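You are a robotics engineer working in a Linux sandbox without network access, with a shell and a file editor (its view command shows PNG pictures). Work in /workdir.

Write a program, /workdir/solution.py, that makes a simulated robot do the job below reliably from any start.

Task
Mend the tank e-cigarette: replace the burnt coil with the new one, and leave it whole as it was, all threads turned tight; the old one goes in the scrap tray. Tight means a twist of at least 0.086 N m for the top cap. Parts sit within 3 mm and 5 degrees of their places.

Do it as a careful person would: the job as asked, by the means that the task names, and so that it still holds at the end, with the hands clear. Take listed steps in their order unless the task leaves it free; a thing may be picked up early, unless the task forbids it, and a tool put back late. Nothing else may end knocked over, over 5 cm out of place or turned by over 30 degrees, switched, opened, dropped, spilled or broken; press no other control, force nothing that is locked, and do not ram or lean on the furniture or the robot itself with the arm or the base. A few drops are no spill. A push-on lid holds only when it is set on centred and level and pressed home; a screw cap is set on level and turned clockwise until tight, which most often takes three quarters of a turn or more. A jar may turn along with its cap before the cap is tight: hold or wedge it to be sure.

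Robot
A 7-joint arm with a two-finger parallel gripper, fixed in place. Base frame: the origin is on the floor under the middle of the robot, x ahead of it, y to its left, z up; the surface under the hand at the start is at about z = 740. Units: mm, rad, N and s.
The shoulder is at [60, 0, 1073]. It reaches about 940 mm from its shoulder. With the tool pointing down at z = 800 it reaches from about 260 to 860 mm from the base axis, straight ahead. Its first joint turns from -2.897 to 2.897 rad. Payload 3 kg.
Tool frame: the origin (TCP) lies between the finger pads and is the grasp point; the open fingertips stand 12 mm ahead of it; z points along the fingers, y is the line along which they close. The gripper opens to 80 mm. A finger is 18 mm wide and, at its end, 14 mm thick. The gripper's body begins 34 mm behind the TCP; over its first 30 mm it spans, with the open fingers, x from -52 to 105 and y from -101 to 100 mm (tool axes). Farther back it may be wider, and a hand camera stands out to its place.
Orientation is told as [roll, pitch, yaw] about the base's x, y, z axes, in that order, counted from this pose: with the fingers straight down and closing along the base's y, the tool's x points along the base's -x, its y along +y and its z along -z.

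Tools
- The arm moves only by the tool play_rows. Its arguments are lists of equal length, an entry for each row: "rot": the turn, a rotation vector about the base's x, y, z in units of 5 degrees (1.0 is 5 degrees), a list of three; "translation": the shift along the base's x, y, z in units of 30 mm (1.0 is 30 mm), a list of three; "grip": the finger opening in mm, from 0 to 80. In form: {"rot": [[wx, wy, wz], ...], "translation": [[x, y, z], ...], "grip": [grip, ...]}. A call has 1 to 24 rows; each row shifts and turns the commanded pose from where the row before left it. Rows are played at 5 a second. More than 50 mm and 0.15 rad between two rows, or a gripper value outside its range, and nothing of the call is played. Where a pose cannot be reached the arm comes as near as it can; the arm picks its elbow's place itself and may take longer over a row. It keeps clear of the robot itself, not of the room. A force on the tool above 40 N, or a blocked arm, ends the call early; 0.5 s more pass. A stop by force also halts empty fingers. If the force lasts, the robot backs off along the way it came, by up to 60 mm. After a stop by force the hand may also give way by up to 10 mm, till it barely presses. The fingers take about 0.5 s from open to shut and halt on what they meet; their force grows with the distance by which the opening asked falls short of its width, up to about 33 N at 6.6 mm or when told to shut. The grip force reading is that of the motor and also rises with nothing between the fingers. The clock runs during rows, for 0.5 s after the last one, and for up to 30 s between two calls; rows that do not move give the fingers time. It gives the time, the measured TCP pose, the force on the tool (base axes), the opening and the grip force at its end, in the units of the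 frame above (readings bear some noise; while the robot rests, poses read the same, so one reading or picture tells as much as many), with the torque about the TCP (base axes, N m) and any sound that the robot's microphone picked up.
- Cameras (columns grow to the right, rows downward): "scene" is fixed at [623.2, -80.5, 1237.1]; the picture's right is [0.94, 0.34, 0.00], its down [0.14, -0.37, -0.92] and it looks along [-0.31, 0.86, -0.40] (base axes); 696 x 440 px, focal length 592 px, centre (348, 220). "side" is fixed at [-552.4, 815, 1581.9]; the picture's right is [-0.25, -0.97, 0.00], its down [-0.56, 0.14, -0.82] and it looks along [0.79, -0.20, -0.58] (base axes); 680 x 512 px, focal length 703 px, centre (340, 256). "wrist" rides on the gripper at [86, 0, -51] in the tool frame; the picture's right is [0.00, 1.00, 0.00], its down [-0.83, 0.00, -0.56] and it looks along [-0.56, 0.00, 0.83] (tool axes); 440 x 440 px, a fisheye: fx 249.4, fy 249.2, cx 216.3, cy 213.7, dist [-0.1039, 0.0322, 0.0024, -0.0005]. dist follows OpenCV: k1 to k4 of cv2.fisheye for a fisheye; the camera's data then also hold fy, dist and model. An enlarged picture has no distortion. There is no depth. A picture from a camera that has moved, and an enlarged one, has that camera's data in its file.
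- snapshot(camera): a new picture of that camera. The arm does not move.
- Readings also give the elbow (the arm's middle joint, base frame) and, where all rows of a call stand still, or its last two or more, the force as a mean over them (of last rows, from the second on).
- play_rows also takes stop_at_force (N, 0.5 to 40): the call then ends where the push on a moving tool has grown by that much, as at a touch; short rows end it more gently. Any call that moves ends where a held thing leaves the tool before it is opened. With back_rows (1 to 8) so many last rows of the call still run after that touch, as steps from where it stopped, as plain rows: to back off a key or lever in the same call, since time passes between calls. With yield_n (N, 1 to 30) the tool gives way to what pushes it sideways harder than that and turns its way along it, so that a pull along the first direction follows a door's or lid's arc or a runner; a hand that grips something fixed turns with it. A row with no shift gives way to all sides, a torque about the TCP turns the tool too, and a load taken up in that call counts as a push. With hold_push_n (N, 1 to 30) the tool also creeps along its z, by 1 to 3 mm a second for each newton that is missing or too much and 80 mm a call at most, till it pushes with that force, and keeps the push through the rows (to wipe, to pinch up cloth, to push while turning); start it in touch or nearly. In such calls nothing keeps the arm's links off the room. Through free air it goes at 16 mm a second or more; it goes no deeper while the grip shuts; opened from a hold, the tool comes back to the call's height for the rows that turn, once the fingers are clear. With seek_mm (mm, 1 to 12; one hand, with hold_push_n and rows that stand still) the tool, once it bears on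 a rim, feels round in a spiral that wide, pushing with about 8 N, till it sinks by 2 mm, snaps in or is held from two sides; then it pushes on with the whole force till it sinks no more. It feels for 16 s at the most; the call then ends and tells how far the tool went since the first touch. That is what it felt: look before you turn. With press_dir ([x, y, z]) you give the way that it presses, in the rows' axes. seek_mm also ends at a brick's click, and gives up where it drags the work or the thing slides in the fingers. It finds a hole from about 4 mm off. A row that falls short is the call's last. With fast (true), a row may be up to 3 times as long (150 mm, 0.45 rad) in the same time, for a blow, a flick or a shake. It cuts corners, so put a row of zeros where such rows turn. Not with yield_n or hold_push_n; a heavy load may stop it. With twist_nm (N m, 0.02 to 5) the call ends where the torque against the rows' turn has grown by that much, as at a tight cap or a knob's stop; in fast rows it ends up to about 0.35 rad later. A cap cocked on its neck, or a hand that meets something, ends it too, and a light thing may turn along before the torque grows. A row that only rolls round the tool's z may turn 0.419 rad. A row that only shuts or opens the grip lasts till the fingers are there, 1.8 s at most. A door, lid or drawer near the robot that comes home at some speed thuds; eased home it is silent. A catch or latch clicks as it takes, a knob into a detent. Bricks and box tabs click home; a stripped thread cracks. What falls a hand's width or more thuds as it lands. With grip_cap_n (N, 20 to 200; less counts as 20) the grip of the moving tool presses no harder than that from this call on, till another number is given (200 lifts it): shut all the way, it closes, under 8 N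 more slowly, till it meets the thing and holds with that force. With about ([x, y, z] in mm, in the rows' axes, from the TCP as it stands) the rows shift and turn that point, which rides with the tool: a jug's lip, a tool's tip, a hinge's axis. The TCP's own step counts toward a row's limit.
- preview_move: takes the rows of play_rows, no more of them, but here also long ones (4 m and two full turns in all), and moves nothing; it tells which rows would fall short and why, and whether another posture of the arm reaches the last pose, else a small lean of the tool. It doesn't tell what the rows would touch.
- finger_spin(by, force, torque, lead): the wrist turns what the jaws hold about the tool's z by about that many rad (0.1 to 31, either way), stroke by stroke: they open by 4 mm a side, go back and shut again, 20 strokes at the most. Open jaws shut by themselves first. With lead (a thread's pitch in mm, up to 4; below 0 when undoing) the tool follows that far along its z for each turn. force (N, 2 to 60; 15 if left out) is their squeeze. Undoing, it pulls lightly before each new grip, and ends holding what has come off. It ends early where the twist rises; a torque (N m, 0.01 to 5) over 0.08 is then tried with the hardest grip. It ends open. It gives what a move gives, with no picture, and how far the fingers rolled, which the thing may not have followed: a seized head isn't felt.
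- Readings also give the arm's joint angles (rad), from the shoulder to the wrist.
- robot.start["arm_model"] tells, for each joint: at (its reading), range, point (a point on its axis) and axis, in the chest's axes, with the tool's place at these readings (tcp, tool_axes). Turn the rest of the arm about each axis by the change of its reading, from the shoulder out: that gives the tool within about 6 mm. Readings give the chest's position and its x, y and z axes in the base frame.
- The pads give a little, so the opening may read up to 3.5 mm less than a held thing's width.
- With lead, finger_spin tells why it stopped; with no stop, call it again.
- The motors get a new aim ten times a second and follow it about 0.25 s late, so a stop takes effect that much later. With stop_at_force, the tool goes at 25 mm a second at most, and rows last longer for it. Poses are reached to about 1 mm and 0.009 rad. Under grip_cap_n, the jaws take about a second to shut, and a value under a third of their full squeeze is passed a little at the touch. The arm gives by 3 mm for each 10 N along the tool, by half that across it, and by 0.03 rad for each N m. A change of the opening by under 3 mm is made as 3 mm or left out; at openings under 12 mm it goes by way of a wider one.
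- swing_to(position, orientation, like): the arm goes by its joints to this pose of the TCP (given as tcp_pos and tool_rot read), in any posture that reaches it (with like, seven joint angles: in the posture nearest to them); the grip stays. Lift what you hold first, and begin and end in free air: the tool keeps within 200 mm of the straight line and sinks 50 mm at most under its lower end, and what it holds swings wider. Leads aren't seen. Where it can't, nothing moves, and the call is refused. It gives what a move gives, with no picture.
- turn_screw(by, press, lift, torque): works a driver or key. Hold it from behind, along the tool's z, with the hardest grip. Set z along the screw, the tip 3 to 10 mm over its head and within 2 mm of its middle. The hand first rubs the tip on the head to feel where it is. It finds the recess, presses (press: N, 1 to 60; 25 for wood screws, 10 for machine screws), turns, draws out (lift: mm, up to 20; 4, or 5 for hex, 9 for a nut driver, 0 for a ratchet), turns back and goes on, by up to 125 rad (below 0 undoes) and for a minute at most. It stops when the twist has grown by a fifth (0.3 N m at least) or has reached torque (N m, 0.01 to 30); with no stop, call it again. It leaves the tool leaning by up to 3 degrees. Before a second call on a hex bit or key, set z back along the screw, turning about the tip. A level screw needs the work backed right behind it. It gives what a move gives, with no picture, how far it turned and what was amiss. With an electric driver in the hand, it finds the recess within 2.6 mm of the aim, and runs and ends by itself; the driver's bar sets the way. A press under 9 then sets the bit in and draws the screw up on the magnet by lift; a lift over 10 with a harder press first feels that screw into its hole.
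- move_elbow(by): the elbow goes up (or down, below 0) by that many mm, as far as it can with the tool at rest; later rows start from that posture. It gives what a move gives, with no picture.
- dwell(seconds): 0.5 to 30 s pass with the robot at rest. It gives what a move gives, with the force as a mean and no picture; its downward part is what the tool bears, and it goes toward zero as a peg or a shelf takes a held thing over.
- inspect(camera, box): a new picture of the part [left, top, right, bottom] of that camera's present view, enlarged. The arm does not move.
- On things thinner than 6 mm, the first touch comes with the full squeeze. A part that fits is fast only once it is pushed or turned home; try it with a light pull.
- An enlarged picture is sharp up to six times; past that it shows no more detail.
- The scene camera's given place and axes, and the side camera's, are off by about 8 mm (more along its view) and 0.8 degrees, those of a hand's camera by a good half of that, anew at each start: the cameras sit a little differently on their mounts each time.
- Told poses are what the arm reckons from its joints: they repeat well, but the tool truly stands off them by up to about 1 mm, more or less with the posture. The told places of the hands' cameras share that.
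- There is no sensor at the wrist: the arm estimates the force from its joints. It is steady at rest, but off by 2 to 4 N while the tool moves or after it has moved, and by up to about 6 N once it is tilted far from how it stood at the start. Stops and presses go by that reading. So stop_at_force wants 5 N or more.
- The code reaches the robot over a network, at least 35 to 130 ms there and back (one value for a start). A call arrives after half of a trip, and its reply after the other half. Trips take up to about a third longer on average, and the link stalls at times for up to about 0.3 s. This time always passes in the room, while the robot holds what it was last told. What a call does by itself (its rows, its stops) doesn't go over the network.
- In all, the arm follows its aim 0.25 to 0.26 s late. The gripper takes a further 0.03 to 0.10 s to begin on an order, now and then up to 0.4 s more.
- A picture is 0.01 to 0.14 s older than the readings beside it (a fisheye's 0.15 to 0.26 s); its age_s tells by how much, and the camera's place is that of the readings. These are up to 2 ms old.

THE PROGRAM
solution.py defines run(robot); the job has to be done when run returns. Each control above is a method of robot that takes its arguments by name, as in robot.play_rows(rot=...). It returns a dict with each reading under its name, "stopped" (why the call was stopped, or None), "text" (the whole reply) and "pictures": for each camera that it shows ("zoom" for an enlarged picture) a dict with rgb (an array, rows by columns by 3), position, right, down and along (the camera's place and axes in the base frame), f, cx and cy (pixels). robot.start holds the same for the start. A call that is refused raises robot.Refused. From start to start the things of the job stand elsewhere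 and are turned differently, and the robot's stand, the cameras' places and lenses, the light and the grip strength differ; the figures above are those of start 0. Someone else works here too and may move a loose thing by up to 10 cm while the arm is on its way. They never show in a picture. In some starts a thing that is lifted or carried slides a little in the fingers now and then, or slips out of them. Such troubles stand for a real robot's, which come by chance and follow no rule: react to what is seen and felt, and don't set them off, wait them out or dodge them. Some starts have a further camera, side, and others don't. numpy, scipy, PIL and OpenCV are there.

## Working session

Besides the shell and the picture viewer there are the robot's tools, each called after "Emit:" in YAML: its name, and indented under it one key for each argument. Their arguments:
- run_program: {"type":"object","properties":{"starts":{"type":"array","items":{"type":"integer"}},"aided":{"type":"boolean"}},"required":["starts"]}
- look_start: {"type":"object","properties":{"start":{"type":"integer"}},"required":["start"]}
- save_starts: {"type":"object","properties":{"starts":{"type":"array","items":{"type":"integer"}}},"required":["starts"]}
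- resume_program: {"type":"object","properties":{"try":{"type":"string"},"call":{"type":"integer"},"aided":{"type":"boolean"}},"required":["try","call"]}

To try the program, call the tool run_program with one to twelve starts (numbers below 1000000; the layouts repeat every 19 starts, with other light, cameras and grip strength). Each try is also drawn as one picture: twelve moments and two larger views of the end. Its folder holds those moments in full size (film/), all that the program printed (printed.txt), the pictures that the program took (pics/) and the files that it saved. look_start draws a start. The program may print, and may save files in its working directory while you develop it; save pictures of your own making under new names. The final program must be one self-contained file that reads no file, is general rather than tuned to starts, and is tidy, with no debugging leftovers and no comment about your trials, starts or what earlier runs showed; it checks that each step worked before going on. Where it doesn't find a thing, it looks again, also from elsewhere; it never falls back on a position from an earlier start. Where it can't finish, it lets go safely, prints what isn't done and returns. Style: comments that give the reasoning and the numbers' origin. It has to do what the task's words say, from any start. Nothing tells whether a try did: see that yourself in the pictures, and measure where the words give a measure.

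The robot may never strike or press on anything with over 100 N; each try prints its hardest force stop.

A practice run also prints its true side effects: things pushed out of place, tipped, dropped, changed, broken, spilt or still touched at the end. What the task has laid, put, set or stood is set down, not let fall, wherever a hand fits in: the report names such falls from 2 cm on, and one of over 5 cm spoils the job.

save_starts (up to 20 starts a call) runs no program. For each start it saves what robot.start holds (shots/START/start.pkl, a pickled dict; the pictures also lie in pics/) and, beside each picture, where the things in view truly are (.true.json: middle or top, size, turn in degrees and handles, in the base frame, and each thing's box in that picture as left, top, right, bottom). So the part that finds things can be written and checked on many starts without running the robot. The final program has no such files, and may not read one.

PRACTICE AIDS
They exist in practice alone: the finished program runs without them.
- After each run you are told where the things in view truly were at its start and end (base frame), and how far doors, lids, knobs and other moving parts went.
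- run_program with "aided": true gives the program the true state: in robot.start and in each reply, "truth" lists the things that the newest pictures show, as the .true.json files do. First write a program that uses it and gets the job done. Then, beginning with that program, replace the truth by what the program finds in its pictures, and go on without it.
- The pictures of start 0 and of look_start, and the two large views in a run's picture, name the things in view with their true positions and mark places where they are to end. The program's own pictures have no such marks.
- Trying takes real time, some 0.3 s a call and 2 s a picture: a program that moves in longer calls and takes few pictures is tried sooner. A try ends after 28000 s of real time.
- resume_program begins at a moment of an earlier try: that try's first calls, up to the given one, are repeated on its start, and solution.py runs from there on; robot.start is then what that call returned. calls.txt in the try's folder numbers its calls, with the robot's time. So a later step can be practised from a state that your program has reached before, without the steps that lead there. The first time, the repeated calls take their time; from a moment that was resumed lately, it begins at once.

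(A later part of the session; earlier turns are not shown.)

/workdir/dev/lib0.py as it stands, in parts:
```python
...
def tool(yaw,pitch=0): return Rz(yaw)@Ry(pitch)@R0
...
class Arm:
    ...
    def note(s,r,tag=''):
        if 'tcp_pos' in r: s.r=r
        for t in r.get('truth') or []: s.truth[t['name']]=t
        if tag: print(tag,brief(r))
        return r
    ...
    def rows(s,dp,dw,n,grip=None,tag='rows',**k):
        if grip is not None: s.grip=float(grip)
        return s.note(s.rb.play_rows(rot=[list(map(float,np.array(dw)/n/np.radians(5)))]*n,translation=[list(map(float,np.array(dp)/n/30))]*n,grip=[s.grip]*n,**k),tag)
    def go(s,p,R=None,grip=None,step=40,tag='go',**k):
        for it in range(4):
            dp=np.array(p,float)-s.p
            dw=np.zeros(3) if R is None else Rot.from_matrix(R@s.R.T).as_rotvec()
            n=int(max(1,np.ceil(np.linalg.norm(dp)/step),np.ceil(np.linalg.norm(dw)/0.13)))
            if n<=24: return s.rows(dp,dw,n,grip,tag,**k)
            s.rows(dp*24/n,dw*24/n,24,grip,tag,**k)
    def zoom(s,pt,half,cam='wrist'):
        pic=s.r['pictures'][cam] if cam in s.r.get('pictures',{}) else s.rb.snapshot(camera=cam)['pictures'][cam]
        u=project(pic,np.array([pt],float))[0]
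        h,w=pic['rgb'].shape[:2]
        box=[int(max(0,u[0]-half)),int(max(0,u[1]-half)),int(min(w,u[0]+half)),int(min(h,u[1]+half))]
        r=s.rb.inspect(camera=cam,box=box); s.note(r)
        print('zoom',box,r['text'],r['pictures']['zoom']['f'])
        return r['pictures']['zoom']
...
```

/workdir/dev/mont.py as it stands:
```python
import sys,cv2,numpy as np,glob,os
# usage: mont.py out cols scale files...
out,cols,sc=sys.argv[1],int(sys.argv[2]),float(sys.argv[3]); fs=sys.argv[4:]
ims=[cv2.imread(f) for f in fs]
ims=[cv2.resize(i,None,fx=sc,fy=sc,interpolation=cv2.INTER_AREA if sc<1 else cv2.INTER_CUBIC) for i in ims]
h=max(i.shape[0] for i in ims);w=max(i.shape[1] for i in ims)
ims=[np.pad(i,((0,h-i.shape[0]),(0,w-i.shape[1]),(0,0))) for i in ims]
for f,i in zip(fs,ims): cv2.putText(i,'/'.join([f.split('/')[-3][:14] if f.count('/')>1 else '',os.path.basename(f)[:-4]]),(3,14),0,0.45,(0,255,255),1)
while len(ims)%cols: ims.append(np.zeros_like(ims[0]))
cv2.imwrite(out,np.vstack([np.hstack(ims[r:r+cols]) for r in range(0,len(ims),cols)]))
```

View /workdir/dev/a.png

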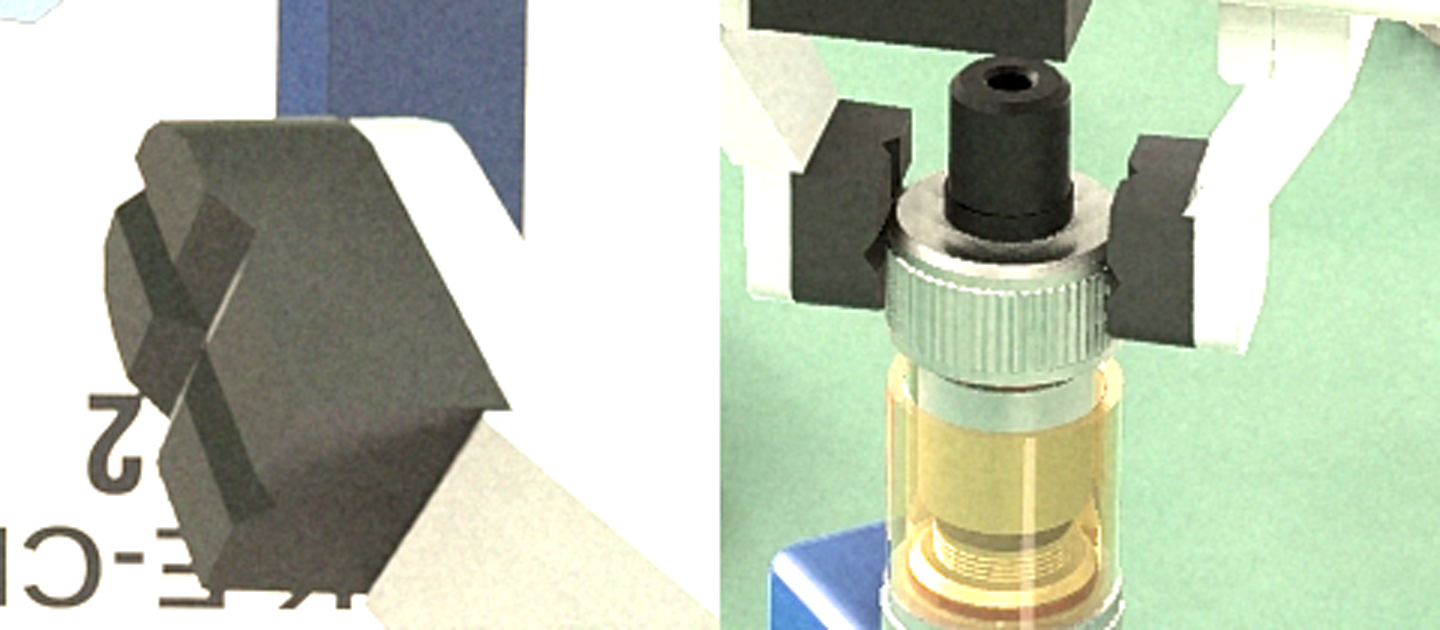

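Emit:
resume_program:
  try: "004_start0"
  call: 26
  aided: true

```text
start 0: the program ran to its end; ended at 113 s after 30 calls; force stops 0; side effects: tk glass is still touched; picture: runs/005_start0/film.png
truly, at the start (base frame, mm): tank glass middle [424.0, 566.0, 846.0], turned -45.0 degrees; new coil middle [555.0, 520.0, 747.0], turned -102.0 degrees; top cap middle [424.0, 566.0, 855.0], turned -45.0 degrees; mouthpiece middle [424.0, 566.0, 877.0], turned -45.0 degrees; scrap tray top [269.0, 721.0, 744.0], turned -45.0 degrees; returned e-cigarette middle [418.0, 572.0, 793.0], turned -45.0 degrees; coil block middle [537.0, 438.0, 748.0], turned -45.0 degrees
truly, at the end (base frame, mm): tank glass middle [425.0, 566.0, 886.0], turned -44.0 degrees; new coil middle [555.0, 520.0, 747.0], turned -102.0 degrees; top cap middle [324.0, 466.0, 757.0], turned -147.0 degrees; mouthpiece middle [324.0, 466.0, 779.0], turned -147.0 degrees; burnt coil middle [424.0, 565.0, 845.0], turned -45.0 degrees; scrap tray top [269.0, 721.0, 744.0], turned -45.0 degrees; returned e-cigarette middle [418.0, 572.0, 793.0], turned -45.0 degrees; coil block middle [537.0, 438.0, 748.0], turned -45.0 degrees; scrap tray middle [269.0, 721.0, 751.0], turned -45.0 degrees; tank leaflet middle [575.0, 848.0, 873.0], turned -42.0 degrees
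ing: 25.2 | gripper_force: 19.7 | joint angles: [0.019, 1.566, 1.55, 1.62, -1.567, 1.546, -3.646] | joints allow a turn about the tool's z of: [5.585, 0.0]
pull time_s: 109.9 | tcp_pos: [424.8, 565.8, 859.8] | tool_rot: [0.002, 0.003, -1.0] | wrist_force: [0.5, -1.1, -3.0] | torque: [0.18, 0.06, -0.14] | opening: 25.2 | gripper_force: 19.8 | joint angles: [0.019, 1.564, 1.552, 1.62, -1.564, 1.546, -3.646] | joints allow a turn about the tool's z of: [5.585, 0.0]
pull time_s: 110.8 | tcp_pos: [425.0, 565.8, 862.3] | tool_rot: [0.002, 0.003, -1.0] | wrist_force: [0.6, -1.1, -3.6] | torque: [0.17, 0.05, -0.11] | opening: 25.2 | gripper_force: 19.6 | joint angles: [0.019, 1.56, 1.553, 1.62, -1.56, 1.548, -3.646] | joints allow a turn about the tool's z of: [5.585, 0.0]
lift time_s: 112.6 | tcp_pos: [424.8, 565.5, 892.1] | tool_rot: [0.002, 0.003, -0.998] | wrist_force: [0.4, -1.5, -3.0] | torque: [0.08, 0.04, -0.04] | opening: 25.2 | gripper_force: 19.7 | joint angles: [0.019, 1.566, 1.621, 1.618, -1.564, 1.618, -3.646] | joints allow a turn about the tool's z of: [5.585, 0.0]
{'tank glass': {'name': 'tank glass', 'centre': [425.0, 566.0, 886.0], 'size': [25.0, 25.0, 24.0], 'yaw': -44.0, 'tilt': 0, 'foot_top_z': [874.0, 898.0]}, 'new coil': {'name': 'new coil', 'centre': [555.0, 520.0, 747.0], 'size': [14.0, 14.0, 21.0], 'yaw': -102.0, 'tilt': 93, 'foot_top_z': [739.0, 755.0]}, 'top cap': {'name': 'top cap', 'centre': [324.0, 466.0, 757.0], 'size': [26.0, 26.0, 34.0], 'yaw': -147.0, 'tilt': 0, 'foot_top_z': [740.0, 774.0]}, 'mouthpiece': {'name': 'mouthpiece', 'centre': [324.0, 466.0, 779.0], 'size': [14.0, 14.0, 22.0], 'yaw': -147.0, 'tilt': 0, 'foot_top_z': [768.0, 790.0]}, 'scrap tray': {'name': 'scrap tray', 'centre': [269.0, 721.0, 751.0], 'size': [110.0, 80.0, 22.0], 'yaw':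 -45.0, 'tilt': 0, 'foot_top_z': [740.0, 762.0]}, 'returned e-cigarette': {'name': 'returned e-cigarette', 'centre': [418.0, 572.0, 793.0], 'size': [48.0, 28.0, 95.0], 'yaw': -45.0, 'tilt': 0, 'foot_top_z': [746.0, 841.0]}, 'coil block': {'name': 'coil block', 'centre': [537.0, 438.0, 748.0], 'size': [50.0, 40.0, 16.0], 'yaw': -45.0, 'tilt': 0, 'foot_top_z': [740.0, 756.0]}, 'tank leaflet': {'name': 'tank leaflet', 'centre': [575.0, 848.0, 873.0], 'size': [420.0, 193.0, 265.0], 'yaw': -42.0, 'tilt': 0, 'foot_top_z': [740.0, 1005.0]}, 'burnt coil': {'name': 'burnt coil', 'centre': [424.0, 565.0, 845.0], 'size': [14.0, 14.0, 21.0], 'yaw': -45.0, 'tilt': 0, 'foot_top_z': [834.0, 855.0]}}
```

```bash
cd /workdir; cat > dev/pr.py <<'EOF'
import sys,re
for l in open(sys.argv[1]):
    l=l.rstrip()
    for a,b in [('time_s: ','t'),('tcp_pos: ','p'),('tool_rot: ','r'),('wrist_force: ','F'),('mean force: ','Fm'),('torque: ','T'),('opening: ','o'),('gripper_force: ','g'),('joint angles: ','q'),("joints allow a turn about the tool's z of: ",'al'),(' | ',' '),(', ',',')]: l=l.replace(a,b)
    if '-q' not in sys.argv: l=re.sub(r' q\[[^\]]*\]','',l)
    print(l[:260])
EOF
python3 dev/pr.py runs/005_start0/printed.txt -q;  python3 dev/mont.py dev/a.png 3 0.9 runs/005_start0/pics/*zoom.png
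```

```text
lift t89.5 p[424.4,565.6,910.4] r[0.0,0.004,-1.473] F[0.9,-1.0,-1.9] T[0.24,0.14,-0.09] o25.2 g20.2 q[0.272,0.78,0.887,1.676,-0.688,1.025,-3.419] al[6.283,-0.349]
go t91.6 p[424.8,565.7,917.9] r[0.002,0.0,-1.007] F[1.4,-0.5,-1.9] T[0.15,0.22,0.13] o25.2 g19.8 q[0.03,1.566,1.677,1.607,-1.564,1.676,-3.639] out of reach,approached as far as the arm can: row 5 (row 5: joint 7 at its end (1 is at the shoulder); short by 2.0 
go t92.3 p[424.3,565.9,917.9] r[0.0,0.002,-1.007] F[1.5,-0.4,-1.9] T[0.14,0.22,0.13] o25.2 g19.7 q[0.03,1.566,1.677,1.607,-1.562,1.676,-3.639] out of reach,approached as far as the arm can: row 1 (row 1: joint 7 at its end (1 is at the shoulder); short by 1.0 
zoom [155,233,275,353] 2.96 times; it has an f,cx and cy of its own 739.1
go t94.2 p[324.3,465.8,929.9] r[0.002,0.002,-1.0] F[1.2,-0.8,-0.7] T[0.17,0.25,0.02] o25.2 g19.9 q[-0.288,1.452,1.667,2.147,-1.421,1.583,-3.417] al[5.585,-0.175]
go t95.7 p[324.3,465.8,789.7] r[0.003,0.002,-1.0] F[1.2,-1.1,-1.6] T[0.27,0.21,-0.02] o25.2 g20.0 q[-0.237,1.429,1.34,2.136,-1.574,1.299,-3.402] al[5.411,-0.175]
down t98.0 p[323.9,466.0,776.2] r[0.002,0.004,-1.0] F[0.4,-1.4,0.6] T[0.25,0.16,0.02] o25.2 g19.5 q[-0.227,1.436,1.312,2.126,-1.593,1.278,-3.398] al[5.411,-0.175] stopped in row 9: the force on the tool changed by as much as was asked; the commanded pose now l
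zoom [155,233,275,353] 2.96 times; it has an f,cx and cy of its own 739.1
open t99.3 p[323.9,466.0,776.2] r[0.002,0.004,-1.0] F[0.5,-1.3,0.2] Fm[0.48,-1.24,0.26] T[0.27,0.15,0.02] o45.0 g0.0 q[-0.227,1.436,1.312,2.126,-1.593,1.278,-3.398] al[5.411,-0.175]
zoom [155,233,275,353] 2.96 times; it has an f,cx and cy of its own 739.1
go t100.9 p[324.2,464.9,929.7] r[0.002,0.004,-0.998] F[0.1,0.7,-3.0] T[0.06,0.14,-0.06] o45.0 g0.0 q[-0.304,1.312,1.614,2.155,-1.332,1.461,-3.438] al[6.109,-0.175]
go t102.5 p[424.3,565.8,930.3] r[-0.002,0.007,-0.998] F[-0.2,0.4,-1.6] T[0.04,-0.06,-0.15] o45.0 g0.1 q[0.031,1.566,1.703,1.604,-1.557,1.696,-3.648] al[5.76,0.0]
go t103.5 p[423.9,565.8,884.7] r[0.002,0.002,-0.998] F[1.4,-0.8,-0.9] T[0.18,0.18,-0.01] o45.0 g0.0 q[0.021,1.541,1.587,1.618,-1.541,1.583,-3.644] al[5.76,0.0]
zoom [170,210,260,300] 4.56 times; it has an f,cx and cy of its own 1136.9
go t104.5 p[424.7,566.2,852.3] r[0.002,0.003,-1.0] F[0.4,-0.3,-0.6] T[0.24,0.2,0.02] o45.0 g0.0 q[0.023,1.541,1.518,1.618,-1.545,1.513,-3.646] al[5.76,0.0]
shut t105.9 p[424.4,565.4,852.0] r[0.002,0.003,-1.0] F[0.7,-0.5,-0.5] Fm[0.67,-0.57,-0.44] T[0.27,0.19,0.01] o25.2 g19.9 q[0.019,1.543,1.517,1.621,-1.545,1.511,-3.644] al[5.76,0.0]
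pull t106.9 p[425.0,565.8,854.2] r[0.002,0.003,-1.0] F[1.0,-0.7,-2.4] T[0.23,0.16,-0.04] o25.2 g19.6 q[0.019,1.557,1.534,1.62,-1.56,1.529,-3.646] al[5.585,0.0]
pull t107.9 p[424.7,565.7,856.3] r[0.002,0.003,-1.0] F[1.2,-0.8,-3.3] T[0.21,0.17,-0.09] o25.2 g19.6 q[0.019,1.555,1.536,1.62,-1.557,1.531,-3.646] al[5.585,0.0]
pull t108.9 p[424.7,565.8,858.5] r[0.002,0.003,-1.0] F[0.7,-1.3,-3.3] T[0.26,0.09,-0.2] o25.2 g19.7 q[0.019,1.566,1.55,1.62,-1.567,1.546,-3.646] al[5.585,0.0]
pull t109.9 p[424.8,565.8,859.8] r[0.002,0.003,-1.0] F[0.5,-1.1,-3.0] T[0.18,0.06,-0.14] o25.2 g19.8 q[0.019,1.564,1.552,1.62,-1.564,1.546,-3.646] al[5.585,0.0]
pull t110.8 p[425.0,565.8,862.3] r[0.002,0.003,-1.0] F[0.6,-1.1,-3.6] T[0.17,0.05,-0.11] o25.2 g19.6 q[0.019,1.56,1.553,1.62,-1.56,1.548,-3.646] al[5.585,0.0]
lift t112.6 p[424.8,565.5,892.1] r[0.002,0.003,-0.998] F[0.4,-1.5,-3.0] T[0.08,0.04,-0.04] o25.2 g19.7 q[0.019,1.566,1.621,1.618,-1.564,1.618,-3.646] al[5.585,0.0]
{'tank glass': {'name': 'tank glass','centre': [425.0,566.0,886.0],'size': [25.0,25.0,24.0],'yaw': -44.0,'tilt': 0,'foot_top_z': [874.0,898.0]},'new coil': {'name': 'new coil','centre': [555.0,520.0,747.0],'size': [14.0,14.0,21.0],'yaw': -102.0,'tilt': 93,'foo
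```

View /workdir/dev/a.png

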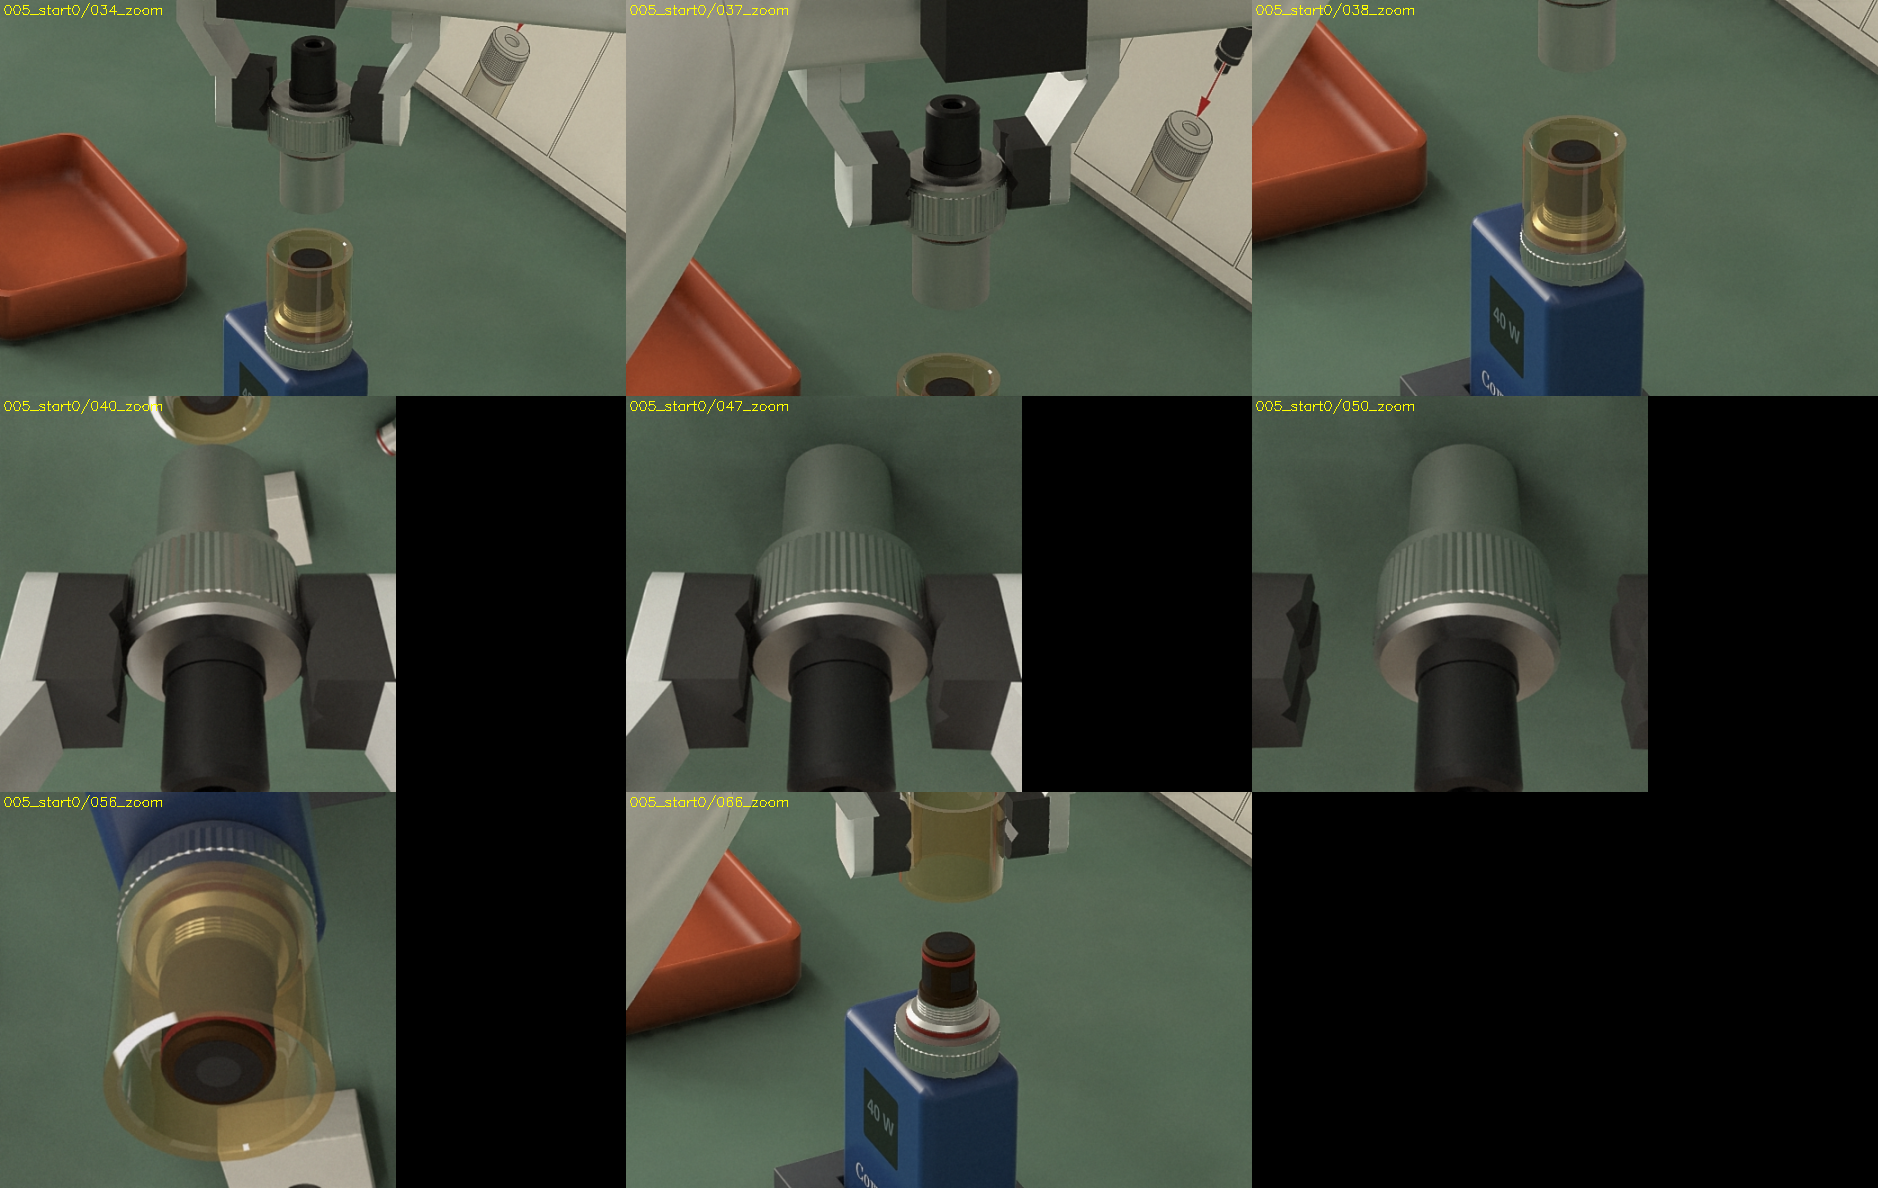

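```bash
cd /workdir; tail -4 runs/005_start0/calls.txt; cat > dev/e4.py <<'EOF'
def run(robot):
    a=Arm(robot); a.grip=0
    E=np.array([424.3,565.7,855]); y=np.radians(45)
    a.rows([0,0,30],[0,0,-2.2],18,tag='turn')
    a.rows([0,0,0],[0,0,-2.3],18,tag='turn')
    a.note(robot.move_elbow(by=300),'elbow')
    P=E[:2]+np.array([-30,-150])
    a.go([P[0],P[1],930],tool(y))
    a.go([P[0],P[1],770])
    a.rows([0,0,-20],[0,0,0],10,tag='down',stop_at_force=5)
    a.rows([0,0,0],[0,0,0],1,grip=45,tag='open')
    a.zoom(a.p+[0,0,-5],60)
    a.go([P[0],P[1],930])
    a.go([E[0],E[1],930])
    a.go([E[0],E[1],880])
    a.zoom(E+[0,0,-15],37)
    a.go([E[0],E[1],854],grip=30)
    a.rows([0,0,0],[0,0,0],1,grip=0,tag='shut',grip_cap_n=200)
    a.zoom(E+[0,0,-10],45)
    for i in range(10): a.rows([0,0,1.5],[0,0,0],2,tag='pull')
    a.rows([0,0,15],[0,0,0],6,tag='lift')
    robot.inspect(camera='scene',box=[335,265,410,340])
    a.zoom(E+[0,0,-15],37)
    print(a.truth['burnt coil'],a.truth['returned e-cigarette'])
EOF
cat dev/lib0.py dev/e4.py > solution.py
```

```text
53 109.9 s play_rows
54 110.8 s play_rows
55 112.6 s play_rows
56 112.7 s inspect
```

Emit:
resume_program:
  try: "005_start0"
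  call: 55
  aided: true

```text
start 0: the program ran to its end; ended at 148 s after 32 calls; force stops 0; side effects: tk mod was pushed out of place; tk burnt is still touched; picture: runs/006_start0/film.png
truly, at the start (base frame, mm): tank glass middle [424.0, 566.0, 846.0], turned -45.0 degrees; new coil middle [555.0, 520.0, 747.0], turned -102.0 degrees; top cap middle [424.0, 566.0, 855.0], turned -45.0 degrees; mouthpiece middle [424.0, 566.0, 877.0], turned -45.0 degrees; scrap tray top [269.0, 721.0, 744.0], turned -45.0 degrees; returned e-cigarette middle [418.0, 572.0, 793.0], turned -45.0 degrees; coil block middle [537.0, 438.0, 748.0], turned -45.0 degrees
truly, at the end (base frame, mm): tank glass middle [395.0, 416.0, 752.0], turned 58.0 degrees; new coil middle [555.0, 520.0, 747.0], turned -102.0 degrees; top cap middle [324.0, 466.0, 757.0], turned -147.0 degrees; mouthpiece middle [324.0, 466.0, 779.0], turned -147.0 degrees; burnt coil middle [424.0, 566.0, 876.0], turned -45.0 degrees; scrap tray top [269.0, 721.0, 744.0], turned -45.0 degrees; returned e-cigarette middle [418.0, 572.0, 824.0], turned -45.0 degrees; coil block middle [537.0, 438.0, 748.0], turned -45.0 degrees; scrap tray middle [269.0, 721.0, 751.0], turned -45.0 degrees; tank leaflet middle [575.0, 848.0, 873.0], turned -42.0 degrees
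ool_rot: [0.0, 0.002, 0.778] | wrist_force: [0.9, -1.4, -5.1] | torque: [0.19, 0.13, -0.01] | opening: 13.0 | gripper_force: 33.0 | joint angles: [0.813, 0.644, 0.209, 1.712, -0.173, 0.805, 0.325] | joints allow a turn about the tool's z of: [2.269, -4.363]
pull time_s: 141.9 | tcp_pos: [424.2, 565.6, 863.3] | tool_rot: [0.0, 0.002, 0.778] | wrist_force: [1.1, -1.0, -5.5] | torque: [0.13, 0.14, -0.03] | opening: 13.0 | gripper_force: 33.3 | joint angles: [0.813, 0.642, 0.209, 1.712, -0.173, 0.808, 0.323] | joints allow a turn about the tool's z of: [2.269, -4.363]
pull time_s: 142.9 | tcp_pos: [424.3, 565.5, 864.4] | tool_rot: [0.0, 0.002, 0.778] | wrist_force: [0.7, -1.2, -6.4] | torque: [0.12, 0.12, -0.11] | opening: 13.0 | gripper_force: 32.9 | joint angles: [0.813, 0.639, 0.211, 1.712, -0.171, 0.81, 0.323] | joints allow a turn about the tool's z of: [2.269, -4.363]
pull time_s: 143.9 | tcp_pos: [424.1, 565.6, 866.6] | tool_rot: [0.0, 0.002, 0.778] | wrist_force: [0.3, -1.6, -5.9] | torque: [0.16, 0.05, -0.1] | opening: 13.0 | gripper_force: 32.9 | joint angles: [0.812, 0.635, 0.211, 1.712, -0.171, 0.813, 0.323] | joints allow a turn about the tool's z of: [2.269, -4.363]
pull time_s: 144.9 | tcp_pos: [424.2, 565.6, 868.2] | tool_rot: [0.0, 0.002, 0.778] | wrist_force: [0.5, -1.4, -5.6] | torque: [0.14, 0.05, -0.04] | opening: 13.0 | gripper_force: 33.2 | joint angles: [0.812, 0.634, 0.211, 1.712, -0.171, 0.817, 0.323] | joints allow a turn about the tool's z of: [2.269, -4.363]
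pull time_s: 145.9 | tcp_pos: [424.0, 565.5, 869.8] | tool_rot: [0.0, 0.002, 0.778] | wrist_force: [0.5, -1.2, -6.3] | torque: [0.14, 0.04, -0.04] | opening: 13.0 | gripper_force: 33.5 | joint angles: [0.812, 0.63, 0.213, 1.712, -0.169, 0.819, 0.321] | joints allow a turn about the tool's z of: [2.269, -4.363]
lift time_s: 147.7 | tcp_pos: [424.3, 565.4, 885.0] | tool_rot: [0.0, 0.002, 0.778] | wrist_force: [0.7, -0.5, -5.4] | torque: [0.05, 0.16, -0.08] | opening: 13.0 | gripper_force: 32.7 | joint angles: [0.808, 0.606, 0.218, 1.712, -0.164, 0.845, 0.318] | joints allow a turn about the tool's z of: [2.269, -4.363]
zoom [177, 209, 251, 283] 5.68 times; it has an f, cx and cy of its own 1417.1
{'name': 'burnt coil', 'centre': [424.0, 566.0, 876.0], 'size': [14.0, 14.0, 21.0], 'yaw': -45.0, 'tilt': 0, 'foot_top_z': [865.0, 886.0]} {'name': 'returned e-cigarette', 'centre': [418.0, 572.0, 824.0], 'size': [48.0, 28.0, 95.0], 'yaw': -45.0, 'tilt': 0, 'foot_top_z': [777.0, 872.0]}
```

```bash
cd /workdir; python3 dev/pr.py runs/006_start0/printed.txt -q | cut -c1-200;  python3 dev/mont.py dev/a.png 3 0.9 runs/006_start0/pics/*zoom.png; cat runs/006_start0/calls.txt | tail -34 | tr '\n' ';'
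```

```text
turn t116.8 p[425.0,566.1,923.2] r[0.002,0.002,3.086] F[1.1,0.3,-3.6] T[0.09,0.14,-0.26] o25.2 g20.1 q[0.028,1.351,1.513,1.606,-1.354,1.508,-1.466] al[4.014,-2.094]
turn t121.0 p[424.6,566.2,923.0] r[0.0,0.005,0.787] F[2.2,-1.4,-1.3] T[0.19,0.22,-0.14] o25.2 g19.5 q[0.04,1.232,1.412,1.609,-1.229,1.41,0.806] al[1.571,-4.363]
elbow t123.3 p[424.9,566.2,922.9] r[0.0,0.003,0.789] F[1.7,0.1,-1.5] T[0.06,0.23,-0.13] o25.2 g19.2 q[0.81,0.55,0.218,1.695,-0.141,0.916,0.295] out of reach,approached as far as the arm can: row 1
go t124.9 p[394.8,415.4,929.7] r[0.0,0.004,0.78] F[1.4,0.4,-2.1] T[0.08,0.07,0.19] o25.2 g19.6 q[0.663,0.164,0.229,2.264,-0.054,0.723,0.152] al[1.92,-3.84]
go t126.3 p[393.7,416.0,770.6] r[0.0,0.003,0.778] F[1.6,-0.2,-0.3] T[0.19,0.26,0.02] o25.2 g19.5 q[0.747,0.529,0.126,2.243,-0.169,0.38,0.236] al[2.618,-4.538]
down t128.7 p[394.3,416.0,758.0] r[0.0,0.003,0.778] F[0.6,0.6,0.6] T[0.0,0.34,-0.09] o25.2 g19.8 q[0.754,0.562,0.119,2.231,-0.178,0.36,0.241] al[2.618,-4.538] stopped in row 9: the force on the tool c
open t129.6 p[394.3,416.0,758.0] r[0.0,0.003,0.778] F[0.7,0.7,-0.1] Fm[0.77,0.75,-0.03] T[0.0,0.33,-0.09] o45.0 g0.0 q[0.754,0.562,0.119,2.231,-0.178,0.36,0.241] al[2.618,-4.538]
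zoom [153,250,273,370] 2.73 times; it has an f,cx and cy of its own 681.0
go t131.5 p[393.7,415.2,930.3] r[0.002,-0.002,0.778] F[0.9,-0.5,-3.0] T[0.12,0.21,-0.09] o45.0 g0.1 q[0.679,0.157,0.216,2.271,-0.051,0.716,0.15] al[1.92,-3.84]
go t132.9 p[424.7,565.5,928.9] r[-0.002,0.003,0.778] F[0.4,1.0,-0.7] T[0.08,0.06,-0.03] o45.0 g0.0 q[0.803,0.541,0.227,1.693,-0.145,0.929,0.307] al[1.92,-4.363]
go t133.9 p[424.7,566.1,880.4] r[0.002,0.0,0.779] F[0.6,-1.5,-0.6] T[0.21,0.12,-0.03] o45.0 g0.1 q[0.81,0.614,0.215,1.71,-0.164,0.836,0.319] al[2.269,-4.363]
zoom [177,214,251,288] 5.64 times; it has an f,cx and cy of its own 1406.9
go t134.9 p[423.7,565.9,854.8] r[0.002,0.002,0.779] F[-0.3,-1.9,-1.0] T[0.41,-0.03,0.02] o30.2 g0.0 q[0.815,0.656,0.208,1.712,-0.176,0.792,0.326] al[2.269,-4.363]
shut t135.7 p[423.5,565.4,854.2] r[0.002,0.002,0.779] F[0.7,-1.8,-1.2] Fm[0.56,-1.85,-1.01] T[0.35,0.09,0.04] o13.0 g32.6 q[0.815,0.656,0.208,1.714,-0.175,0.792,0.326] al[2.269,-4.363]
zoom [168,257,258,347] 3.91 times; it has an f,cx and cy of its own 976.3
pull t136.9 p[423.4,565.3,854.5] r[0.0,0.004,0.778] F[0.4,-1.6,-2.9] T[0.34,0.06,0.04] o13.0 g32.8 q[0.815,0.656,0.208,1.714,-0.176,0.792,0.326] al[2.269,-4.363]
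pull t137.9 p[424.3,565.7,857.2] r[0.0,0.002,0.778] F[0.2,-1.9,-3.6] T[0.29,0.08,-0.07] o13.0 g33.5 q[0.815,0.653,0.208,1.712,-0.175,0.798,0.325] al[2.269,-4.363]
pull t138.9 p[424.3,565.8,858.8] r[0.0,0.002,0.778] F[0.3,-1.7,-4.8] T[0.24,0.05,0.0] o13.0 g33.0 q[0.813,0.649,0.209,1.712,-0.175,0.799,0.325] al[2.269,-4.363]
pull t139.9 p[424.3,565.6,860.3] r[0.0,0.002,0.778] F[0.5,-1.0,-5.1] T[0.16,0.03,0.03] o13.0 g32.9 q[0.813,0.648,0.209,1.712,-0.173,0.803,0.325] al[2.269,-4.363]
pull t140.9 p[424.2,565.8,861.6] r[0.0,0.002,0.778] F[0.9,-1.4,-5.1] T[0.19,0.13,-0.01] o13.0 g33.0 q[0.813,0.644,0.209,1.712,-0.173,0.805,0.325] al[2.269,-4.363]
pull t141.9 p[424.2,565.6,863.3] r[0.0,0.002,0.778] F[1.1,-1.0,-5.5] T[0.13,0.14,-0.03] o13.0 g33.3 q[0.813,0.642,0.209,1.712,-0.173,0.808,0.323] al[2.269,-4.363]
pull t142.9 p[424.3,565.5,864.4] r[0.0,0.002,0.778] F[0.7,-1.2,-6.4] T[0.12,0.12,-0.11] o13.0 g32.9 q[0.813,0.639,0.211,1.712,-0.171,0.81,0.323] al[2.269,-4.363]
pull t143.9 p[424.1,565.6,866.6] r[0.0,0.002,0.778] F[0.3,-1.6,-5.9] T[0.16,0.05,-0.1] o13.0 g32.9 q[0.812,0.635,0.211,1.712,-0.171,0.813,0.323] al[2.269,-4.363]
pull t144.9 p[424.2,565.6,868.2] r[0.0,0.002,0.778] F[0.5,-1.4,-5.6] T[0.14,0.05,-0.04] o13.0 g33.2 q[0.812,0.634,0.211,1.712,-0.171,0.817,0.323] al[2.269,-4.363]
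pull t145.9 p[424.0,565.5,869.8] r[0.0,0.002,0.778] F[0.5,-1.2,-6.3] T[0.14,0.04,-0.04] o13.0 g33.5 q[0.812,0.63,0.213,1.712,-0.169,0.819,0.321] al[2.269,-4.363]
lift t147.7 p[424.3,565.4,885.0] r[0.0,0.002,0.778] F[0.7,-0.5,-5.4] T[0.05,0.16,-0.08] o13.0 g32.7 q[0.808,0.606,0.218,1.712,-0.164,0.845,0.318] al[2.269,-4.363]
zoom [177,209,251,283] 5.68 times; it has an f,cx and cy of its own 1417.1
{'name': 'burnt coil','centre': [424.0,566.0,876.0],'size': [14.0,14.0,21.0],'yaw': -45.0,'tilt': 0,'foot_top_z': [865.0,886.0]} {'name': 'returned e-cigarette','centre': [418.0,572.0,824.0],'size': [
54 110.8 s play_rows;55 112.6 s play_rows;56 116.8 s play_rows;57 121.0 s play_rows;58 123.3 s move_elbow;59 124.9 s play_rows;60 126.3 s play_rows;61 128.7 s play_rows;62 129.6 s play_rows;63 129.8 s snapshot;64 129.9 s inspect;65 131.5 s play_rows;66 132.9 s play_rows;67 133.9 s play_rows;68 134.0 s snapshot;69 134.1 s inspect;70 134.9 s play_rows;71 135.7 s play_rows;72 135.8 s snapshot;73 135.9 s inspect;74 136.9 s play_rows;75 137.9 s play_rows;76 138.9 s play_rows;77 139.9 s play_rows;78 140.9 s play_rows;79 141.9 s play_rows;80 142.9 s play_rows;81 143.9 s play_rows;82 144.9 s play_rows;83 145.9 s play_rows;84 147.7 s play_rows;85 147.8 s inspect;86 147.9 s snapshot;87 148.0 s inspect;
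```

View /workdir/dev/a.png

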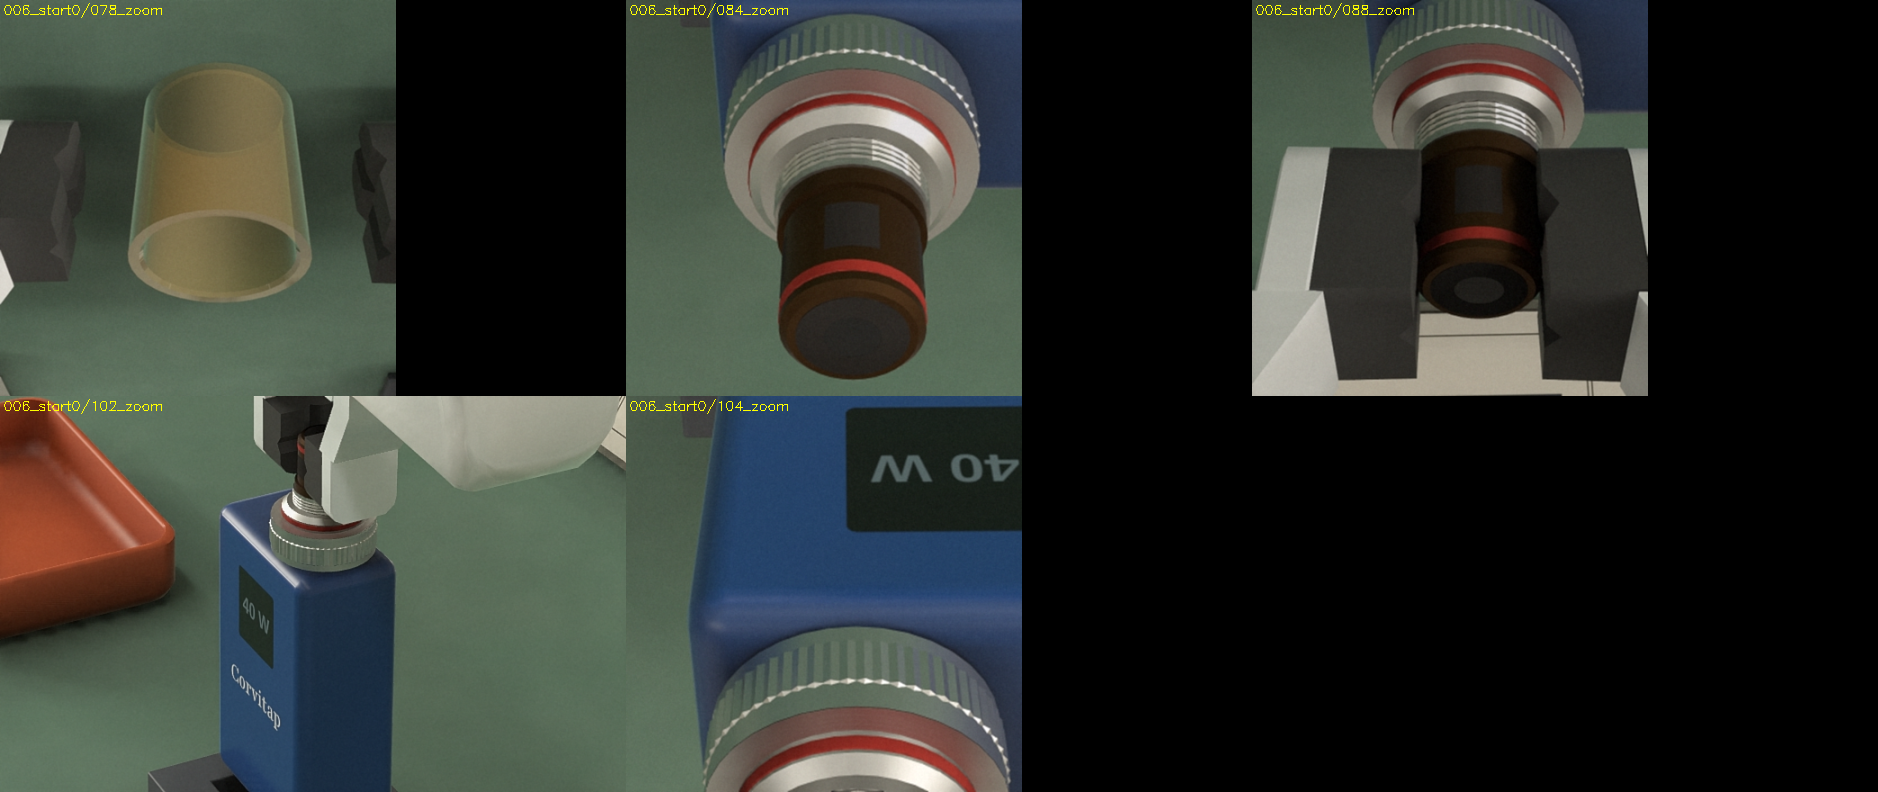

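```bash
cd /workdir; cat > dev/e5.py <<'EOF'
def tr(a,robot):
    a.note(robot.inspect(camera='scene',box=[335,265,410,340]))
    print('   ',[(n[:5],a.truth[n]['centre'],a.truth[n]['yaw'],a.truth[n]['tilt']) for n in ('burnt coil','returned e-cigarette') if n in a.truth])
def run(robot):
    a=Arm(robot); a.grip=0
    for i in range(4):
        a.rows([0,0,0],[0,0,0.2],2,tag='ccw')
    tr(a,robot)
    for i in range(3):
        a.rows([0,0,0],[0,0,1.0],4,tag='ccw')
        tr(a,robot)
    for i in range(4): a.rows([0,0,2],[0,0,0],2,tag='pull')
    tr(a,robot)
EOF
cat dev/lib0.py dev/e5.py > solution.py
```

```text
(no output)
```

Emit:
resume_program:
  try: "006_start0"
  call: 71
  aided: true

```text
start 0: the program ran to its end; ended at 148 s after 16 calls; force stops 0; side effects: tk burnt is still touched; picture: runs/007_start0/film.png
truly, at the start (base frame, mm): tank glass middle [424.0, 566.0, 846.0], turned -45.0 degrees; new coil middle [555.0, 520.0, 747.0], turned -102.0 degrees; top cap middle [424.0, 566.0, 855.0], turned -45.0 degrees; mouthpiece middle [424.0, 566.0, 877.0], turned -45.0 degrees; scrap tray top [269.0, 721.0, 744.0], turned -45.0 degrees; returned e-cigarette middle [418.0, 572.0, 793.0], turned -45.0 degrees; coil block middle [537.0, 438.0, 748.0], turned -45.0 degrees
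truly, at the end (base frame, mm): tank glass middle [395.0, 416.0, 752.0], turned 58.0 degrees; new coil middle [555.0, 520.0, 747.0], turned -102.0 degrees; top cap middle [324.0, 466.0, 757.0], turned -147.0 degrees; mouthpiece middle [324.0, 466.0, 779.0], turned -147.0 degrees; burnt coil middle [424.0, 566.0, 852.0], turned 173.0 degrees; scrap tray top [269.0, 721.0, 744.0], turned -45.0 degrees; returned e-cigarette middle [418.0, 572.0, 801.0], turned -44.0 degrees; coil block middle [537.0, 438.0, 748.0], turned -45.0 degrees; scrap tray middle [269.0, 721.0, 751.0], turned -45.0 degrees; tank leaflet middle [575.0, 848.0, 873.0], turned -42.0 degrees
-0.002, 0.002, 2.58] | wrist_force: [0.2, -1.6, -1.7] | torque: [0.29, 0.1, 0.07] | opening: 13.0 | gripper_force: 32.6 | joint angles: [0.538, 0.728, 0.532, 1.698, -0.471, 0.843, -1.302] | joints allow a turn about the tool's z of: [4.189, -2.618]
    [('burnt', [424.0, 566.0, 845.0], 58.0, 0), ('retur', [418.0, 572.0, 793.0], -44.0, 0)]
ccw time_s: 142.7 | tcp_pos: [423.9, 565.6, 854.4] | tool_rot: [0.004, 0.004, -2.707] | wrist_force: [-0.3, -1.4, -1.9] | torque: [0.26, 0.06, -0.22] | opening: 13.0 | gripper_force: 33.3 | joint angles: [0.407, 0.796, 0.696, 1.684, -0.634, 0.899, -2.211] | joints allow a turn about the tool's z of: [5.061, -1.571]
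    [('burnt', [424.0, 566.0, 845.0], 116.0, 1), ('retur', [418.0, 572.0, 794.0], -44.0, 0)]
ccw time_s: 144.2 | tcp_pos: [424.3, 565.8, 854.7] | tool_rot: [-0.004, -0.002, -1.709] | wrist_force: [2.3, -0.9, 0.0] | torque: [0.11, 0.33, -0.14] | opening: 13.0 | gripper_force: 33.1 | joint angles: [0.297, 0.881, 0.848, 1.667, -0.777, 0.967, -3.142] | joints allow a turn about the tool's z of: [6.109, -0.524]
    [('burnt', [424.0, 566.0, 845.0], 173.0, 0), ('retur', [418.0, 572.0, 793.0], -44.0, 0)]
pull time_s: 145.3 | tcp_pos: [424.3, 565.5, 855.2] | tool_rot: [0.0, 0.0, -1.707] | wrist_force: [2.2, -0.4, -2.8] | torque: [0.12, 0.35, -0.12] | opening: 13.0 | gripper_force: 33.0 | joint angles: [0.297, 0.878, 0.848, 1.67, -0.778, 0.965, -3.142] | joints allow a turn about the tool's z of: [6.109, -0.524]
pull time_s: 146.3 | tcp_pos: [424.2, 565.5, 857.7] | tool_rot: [0.0, 0.0, -1.707] | wrist_force: [3.1, -0.8, -3.6] | torque: [0.12, 0.48, -0.21] | opening: 13.0 | gripper_force: 33.1 | joint angles: [0.295, 0.874, 0.852, 1.67, -0.775, 0.969, -3.143] | joints allow a turn about the tool's z of: [6.109, -0.524]
pull time_s: 147.3 | tcp_pos: [424.3, 565.6, 859.6] | tool_rot: [0.0, 0.0, -1.707] | wrist_force: [2.8, -0.6, -4.0] | torque: [0.06, 0.44, -0.19] | opening: 13.0 | gripper_force: 33.3 | joint angles: [0.293, 0.871, 0.853, 1.67, -0.773, 0.97, -3.145] | joints allow a turn about the tool's z of: [6.109, -0.524]
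pull time_s: 148.3 | tcp_pos: [424.4, 565.6, 861.9] | tool_rot: [0.0, 0.0, -1.707] | wrist_force: [1.7, -0.5, -3.5] | torque: [0.04, 0.29, -0.14] | opening: 13.0 | gripper_force: 32.9 | joint angles: [0.291, 0.867, 0.855, 1.67, -0.77, 0.974, -3.147] | joints allow a turn about the tool's z of: [6.109, -0.524]
    [('burnt', [424.0, 566.0, 852.0], 173.0, 0), ('retur', [418.0, 572.0, 801.0], -44.0, 0)]
```

```bash
cd /workdir; python3 dev/pr.py runs/007_start0/printed.txt | cut -c1-200;  python3 dev/mont.py dev/a.png 3 0.7 runs/007_start0/pics/*zoom.png
```

```text
ccw t136.7 p[423.6,565.5,854.1] r[0.0,0.002,0.981] F[1.4,-0.1,-1.7] T[0.2,0.13,-0.15] o13.0 g33.5 al[2.443,-4.189]
ccw t137.7 p[423.8,565.6,854.1] r[-0.002,0.002,1.176] F[1.1,-0.9,-1.0] T[0.22,0.22,-0.22] o13.0 g32.9 al[2.793,-4.014]
ccw t138.7 p[423.9,565.7,854.2] r[-0.002,-0.001,1.379] F[1.8,-1.5,-1.3] T[0.43,0.31,-0.11] o13.0 g32.6 al[2.967,-3.84]
ccw t139.7 p[423.9,565.7,854.2] r[-0.004,0.0,1.581] F[1.5,-0.1,-1.6] T[0.09,0.33,0.13] o13.0 g32.8 al[3.142,-3.491]
    [('burnt',[424.0,566.0,845.0],1.0,0),('retur',[418.0,572.0,793.0],-44.0,0)]
ccw t141.2 p[423.9,565.8,854.5] r[-0.002,0.002,2.58] F[0.2,-1.6,-1.7] T[0.29,0.1,0.07] o13.0 g32.6 al[4.189,-2.618]
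    [('burnt',[424.0,566.0,845.0],58.0,0),('retur',[418.0,572.0,793.0],-44.0,0)]
ccw t142.7 p[423.9,565.6,854.4] r[0.004,0.004,-2.707] F[-0.3,-1.4,-1.9] T[0.26,0.06,-0.22] o13.0 g33.3 al[5.061,-1.571]
    [('burnt',[424.0,566.0,845.0],116.0,1),('retur',[418.0,572.0,794.0],-44.0,0)]
ccw t144.2 p[424.3,565.8,854.7] r[-0.004,-0.002,-1.709] F[2.3,-0.9,0.0] T[0.11,0.33,-0.14] o13.0 g33.1 al[6.109,-0.524]
    [('burnt',[424.0,566.0,845.0],173.0,0),('retur',[418.0,572.0,793.0],-44.0,0)]
pull t145.3 p[424.3,565.5,855.2] r[0.0,0.0,-1.707] F[2.2,-0.4,-2.8] T[0.12,0.35,-0.12] o13.0 g33.0 al[6.109,-0.524]
pull t146.3 p[424.2,565.5,857.7] r[0.0,0.0,-1.707] F[3.1,-0.8,-3.6] T[0.12,0.48,-0.21] o13.0 g33.1 al[6.109,-0.524]
pull t147.3 p[424.3,565.6,859.6] r[0.0,0.0,-1.707] F[2.8,-0.6,-4.0] T[0.06,0.44,-0.19] o13.0 g33.3 al[6.109,-0.524]
pull t148.3 p[424.4,565.6,861.9] r[0.0,0.0,-1.707] F[1.7,-0.5,-3.5] T[0.04,0.29,-0.14] o13.0 g32.9 al[6.109,-0.524]
    [('burnt',[424.0,566.0,852.0],173.0,0),('retur',[418.0,572.0,801.0],-44.0,0)]
```

```bash
cd /workdir; cat > dev/e5.py <<'EOF'
def tr(a,robot):
    a.note(robot.inspect(camera='scene',box=[335,265,410,340]))
    print('   ',[(n[:5],a.truth[n]['centre'],a.truth[n]['yaw'],a.truth[n]['tilt']) for n in ('burnt coil','returned e-cigarette') if n in a.truth])
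def run(robot):
    a=Arm(robot); a.grip=0
    a.note(robot.finger_spin(by=-28,force=25,lead=-0.8),'spin')
    tr(a,robot)
    a.rows([0,0,25],[0,0,0],5,tag='pull')
    tr(a,robot)
    a.zoom([424,566,840],37)
EOF
cat dev/lib0.py dev/e5.py > solution.py
```

```text
(no output)
```

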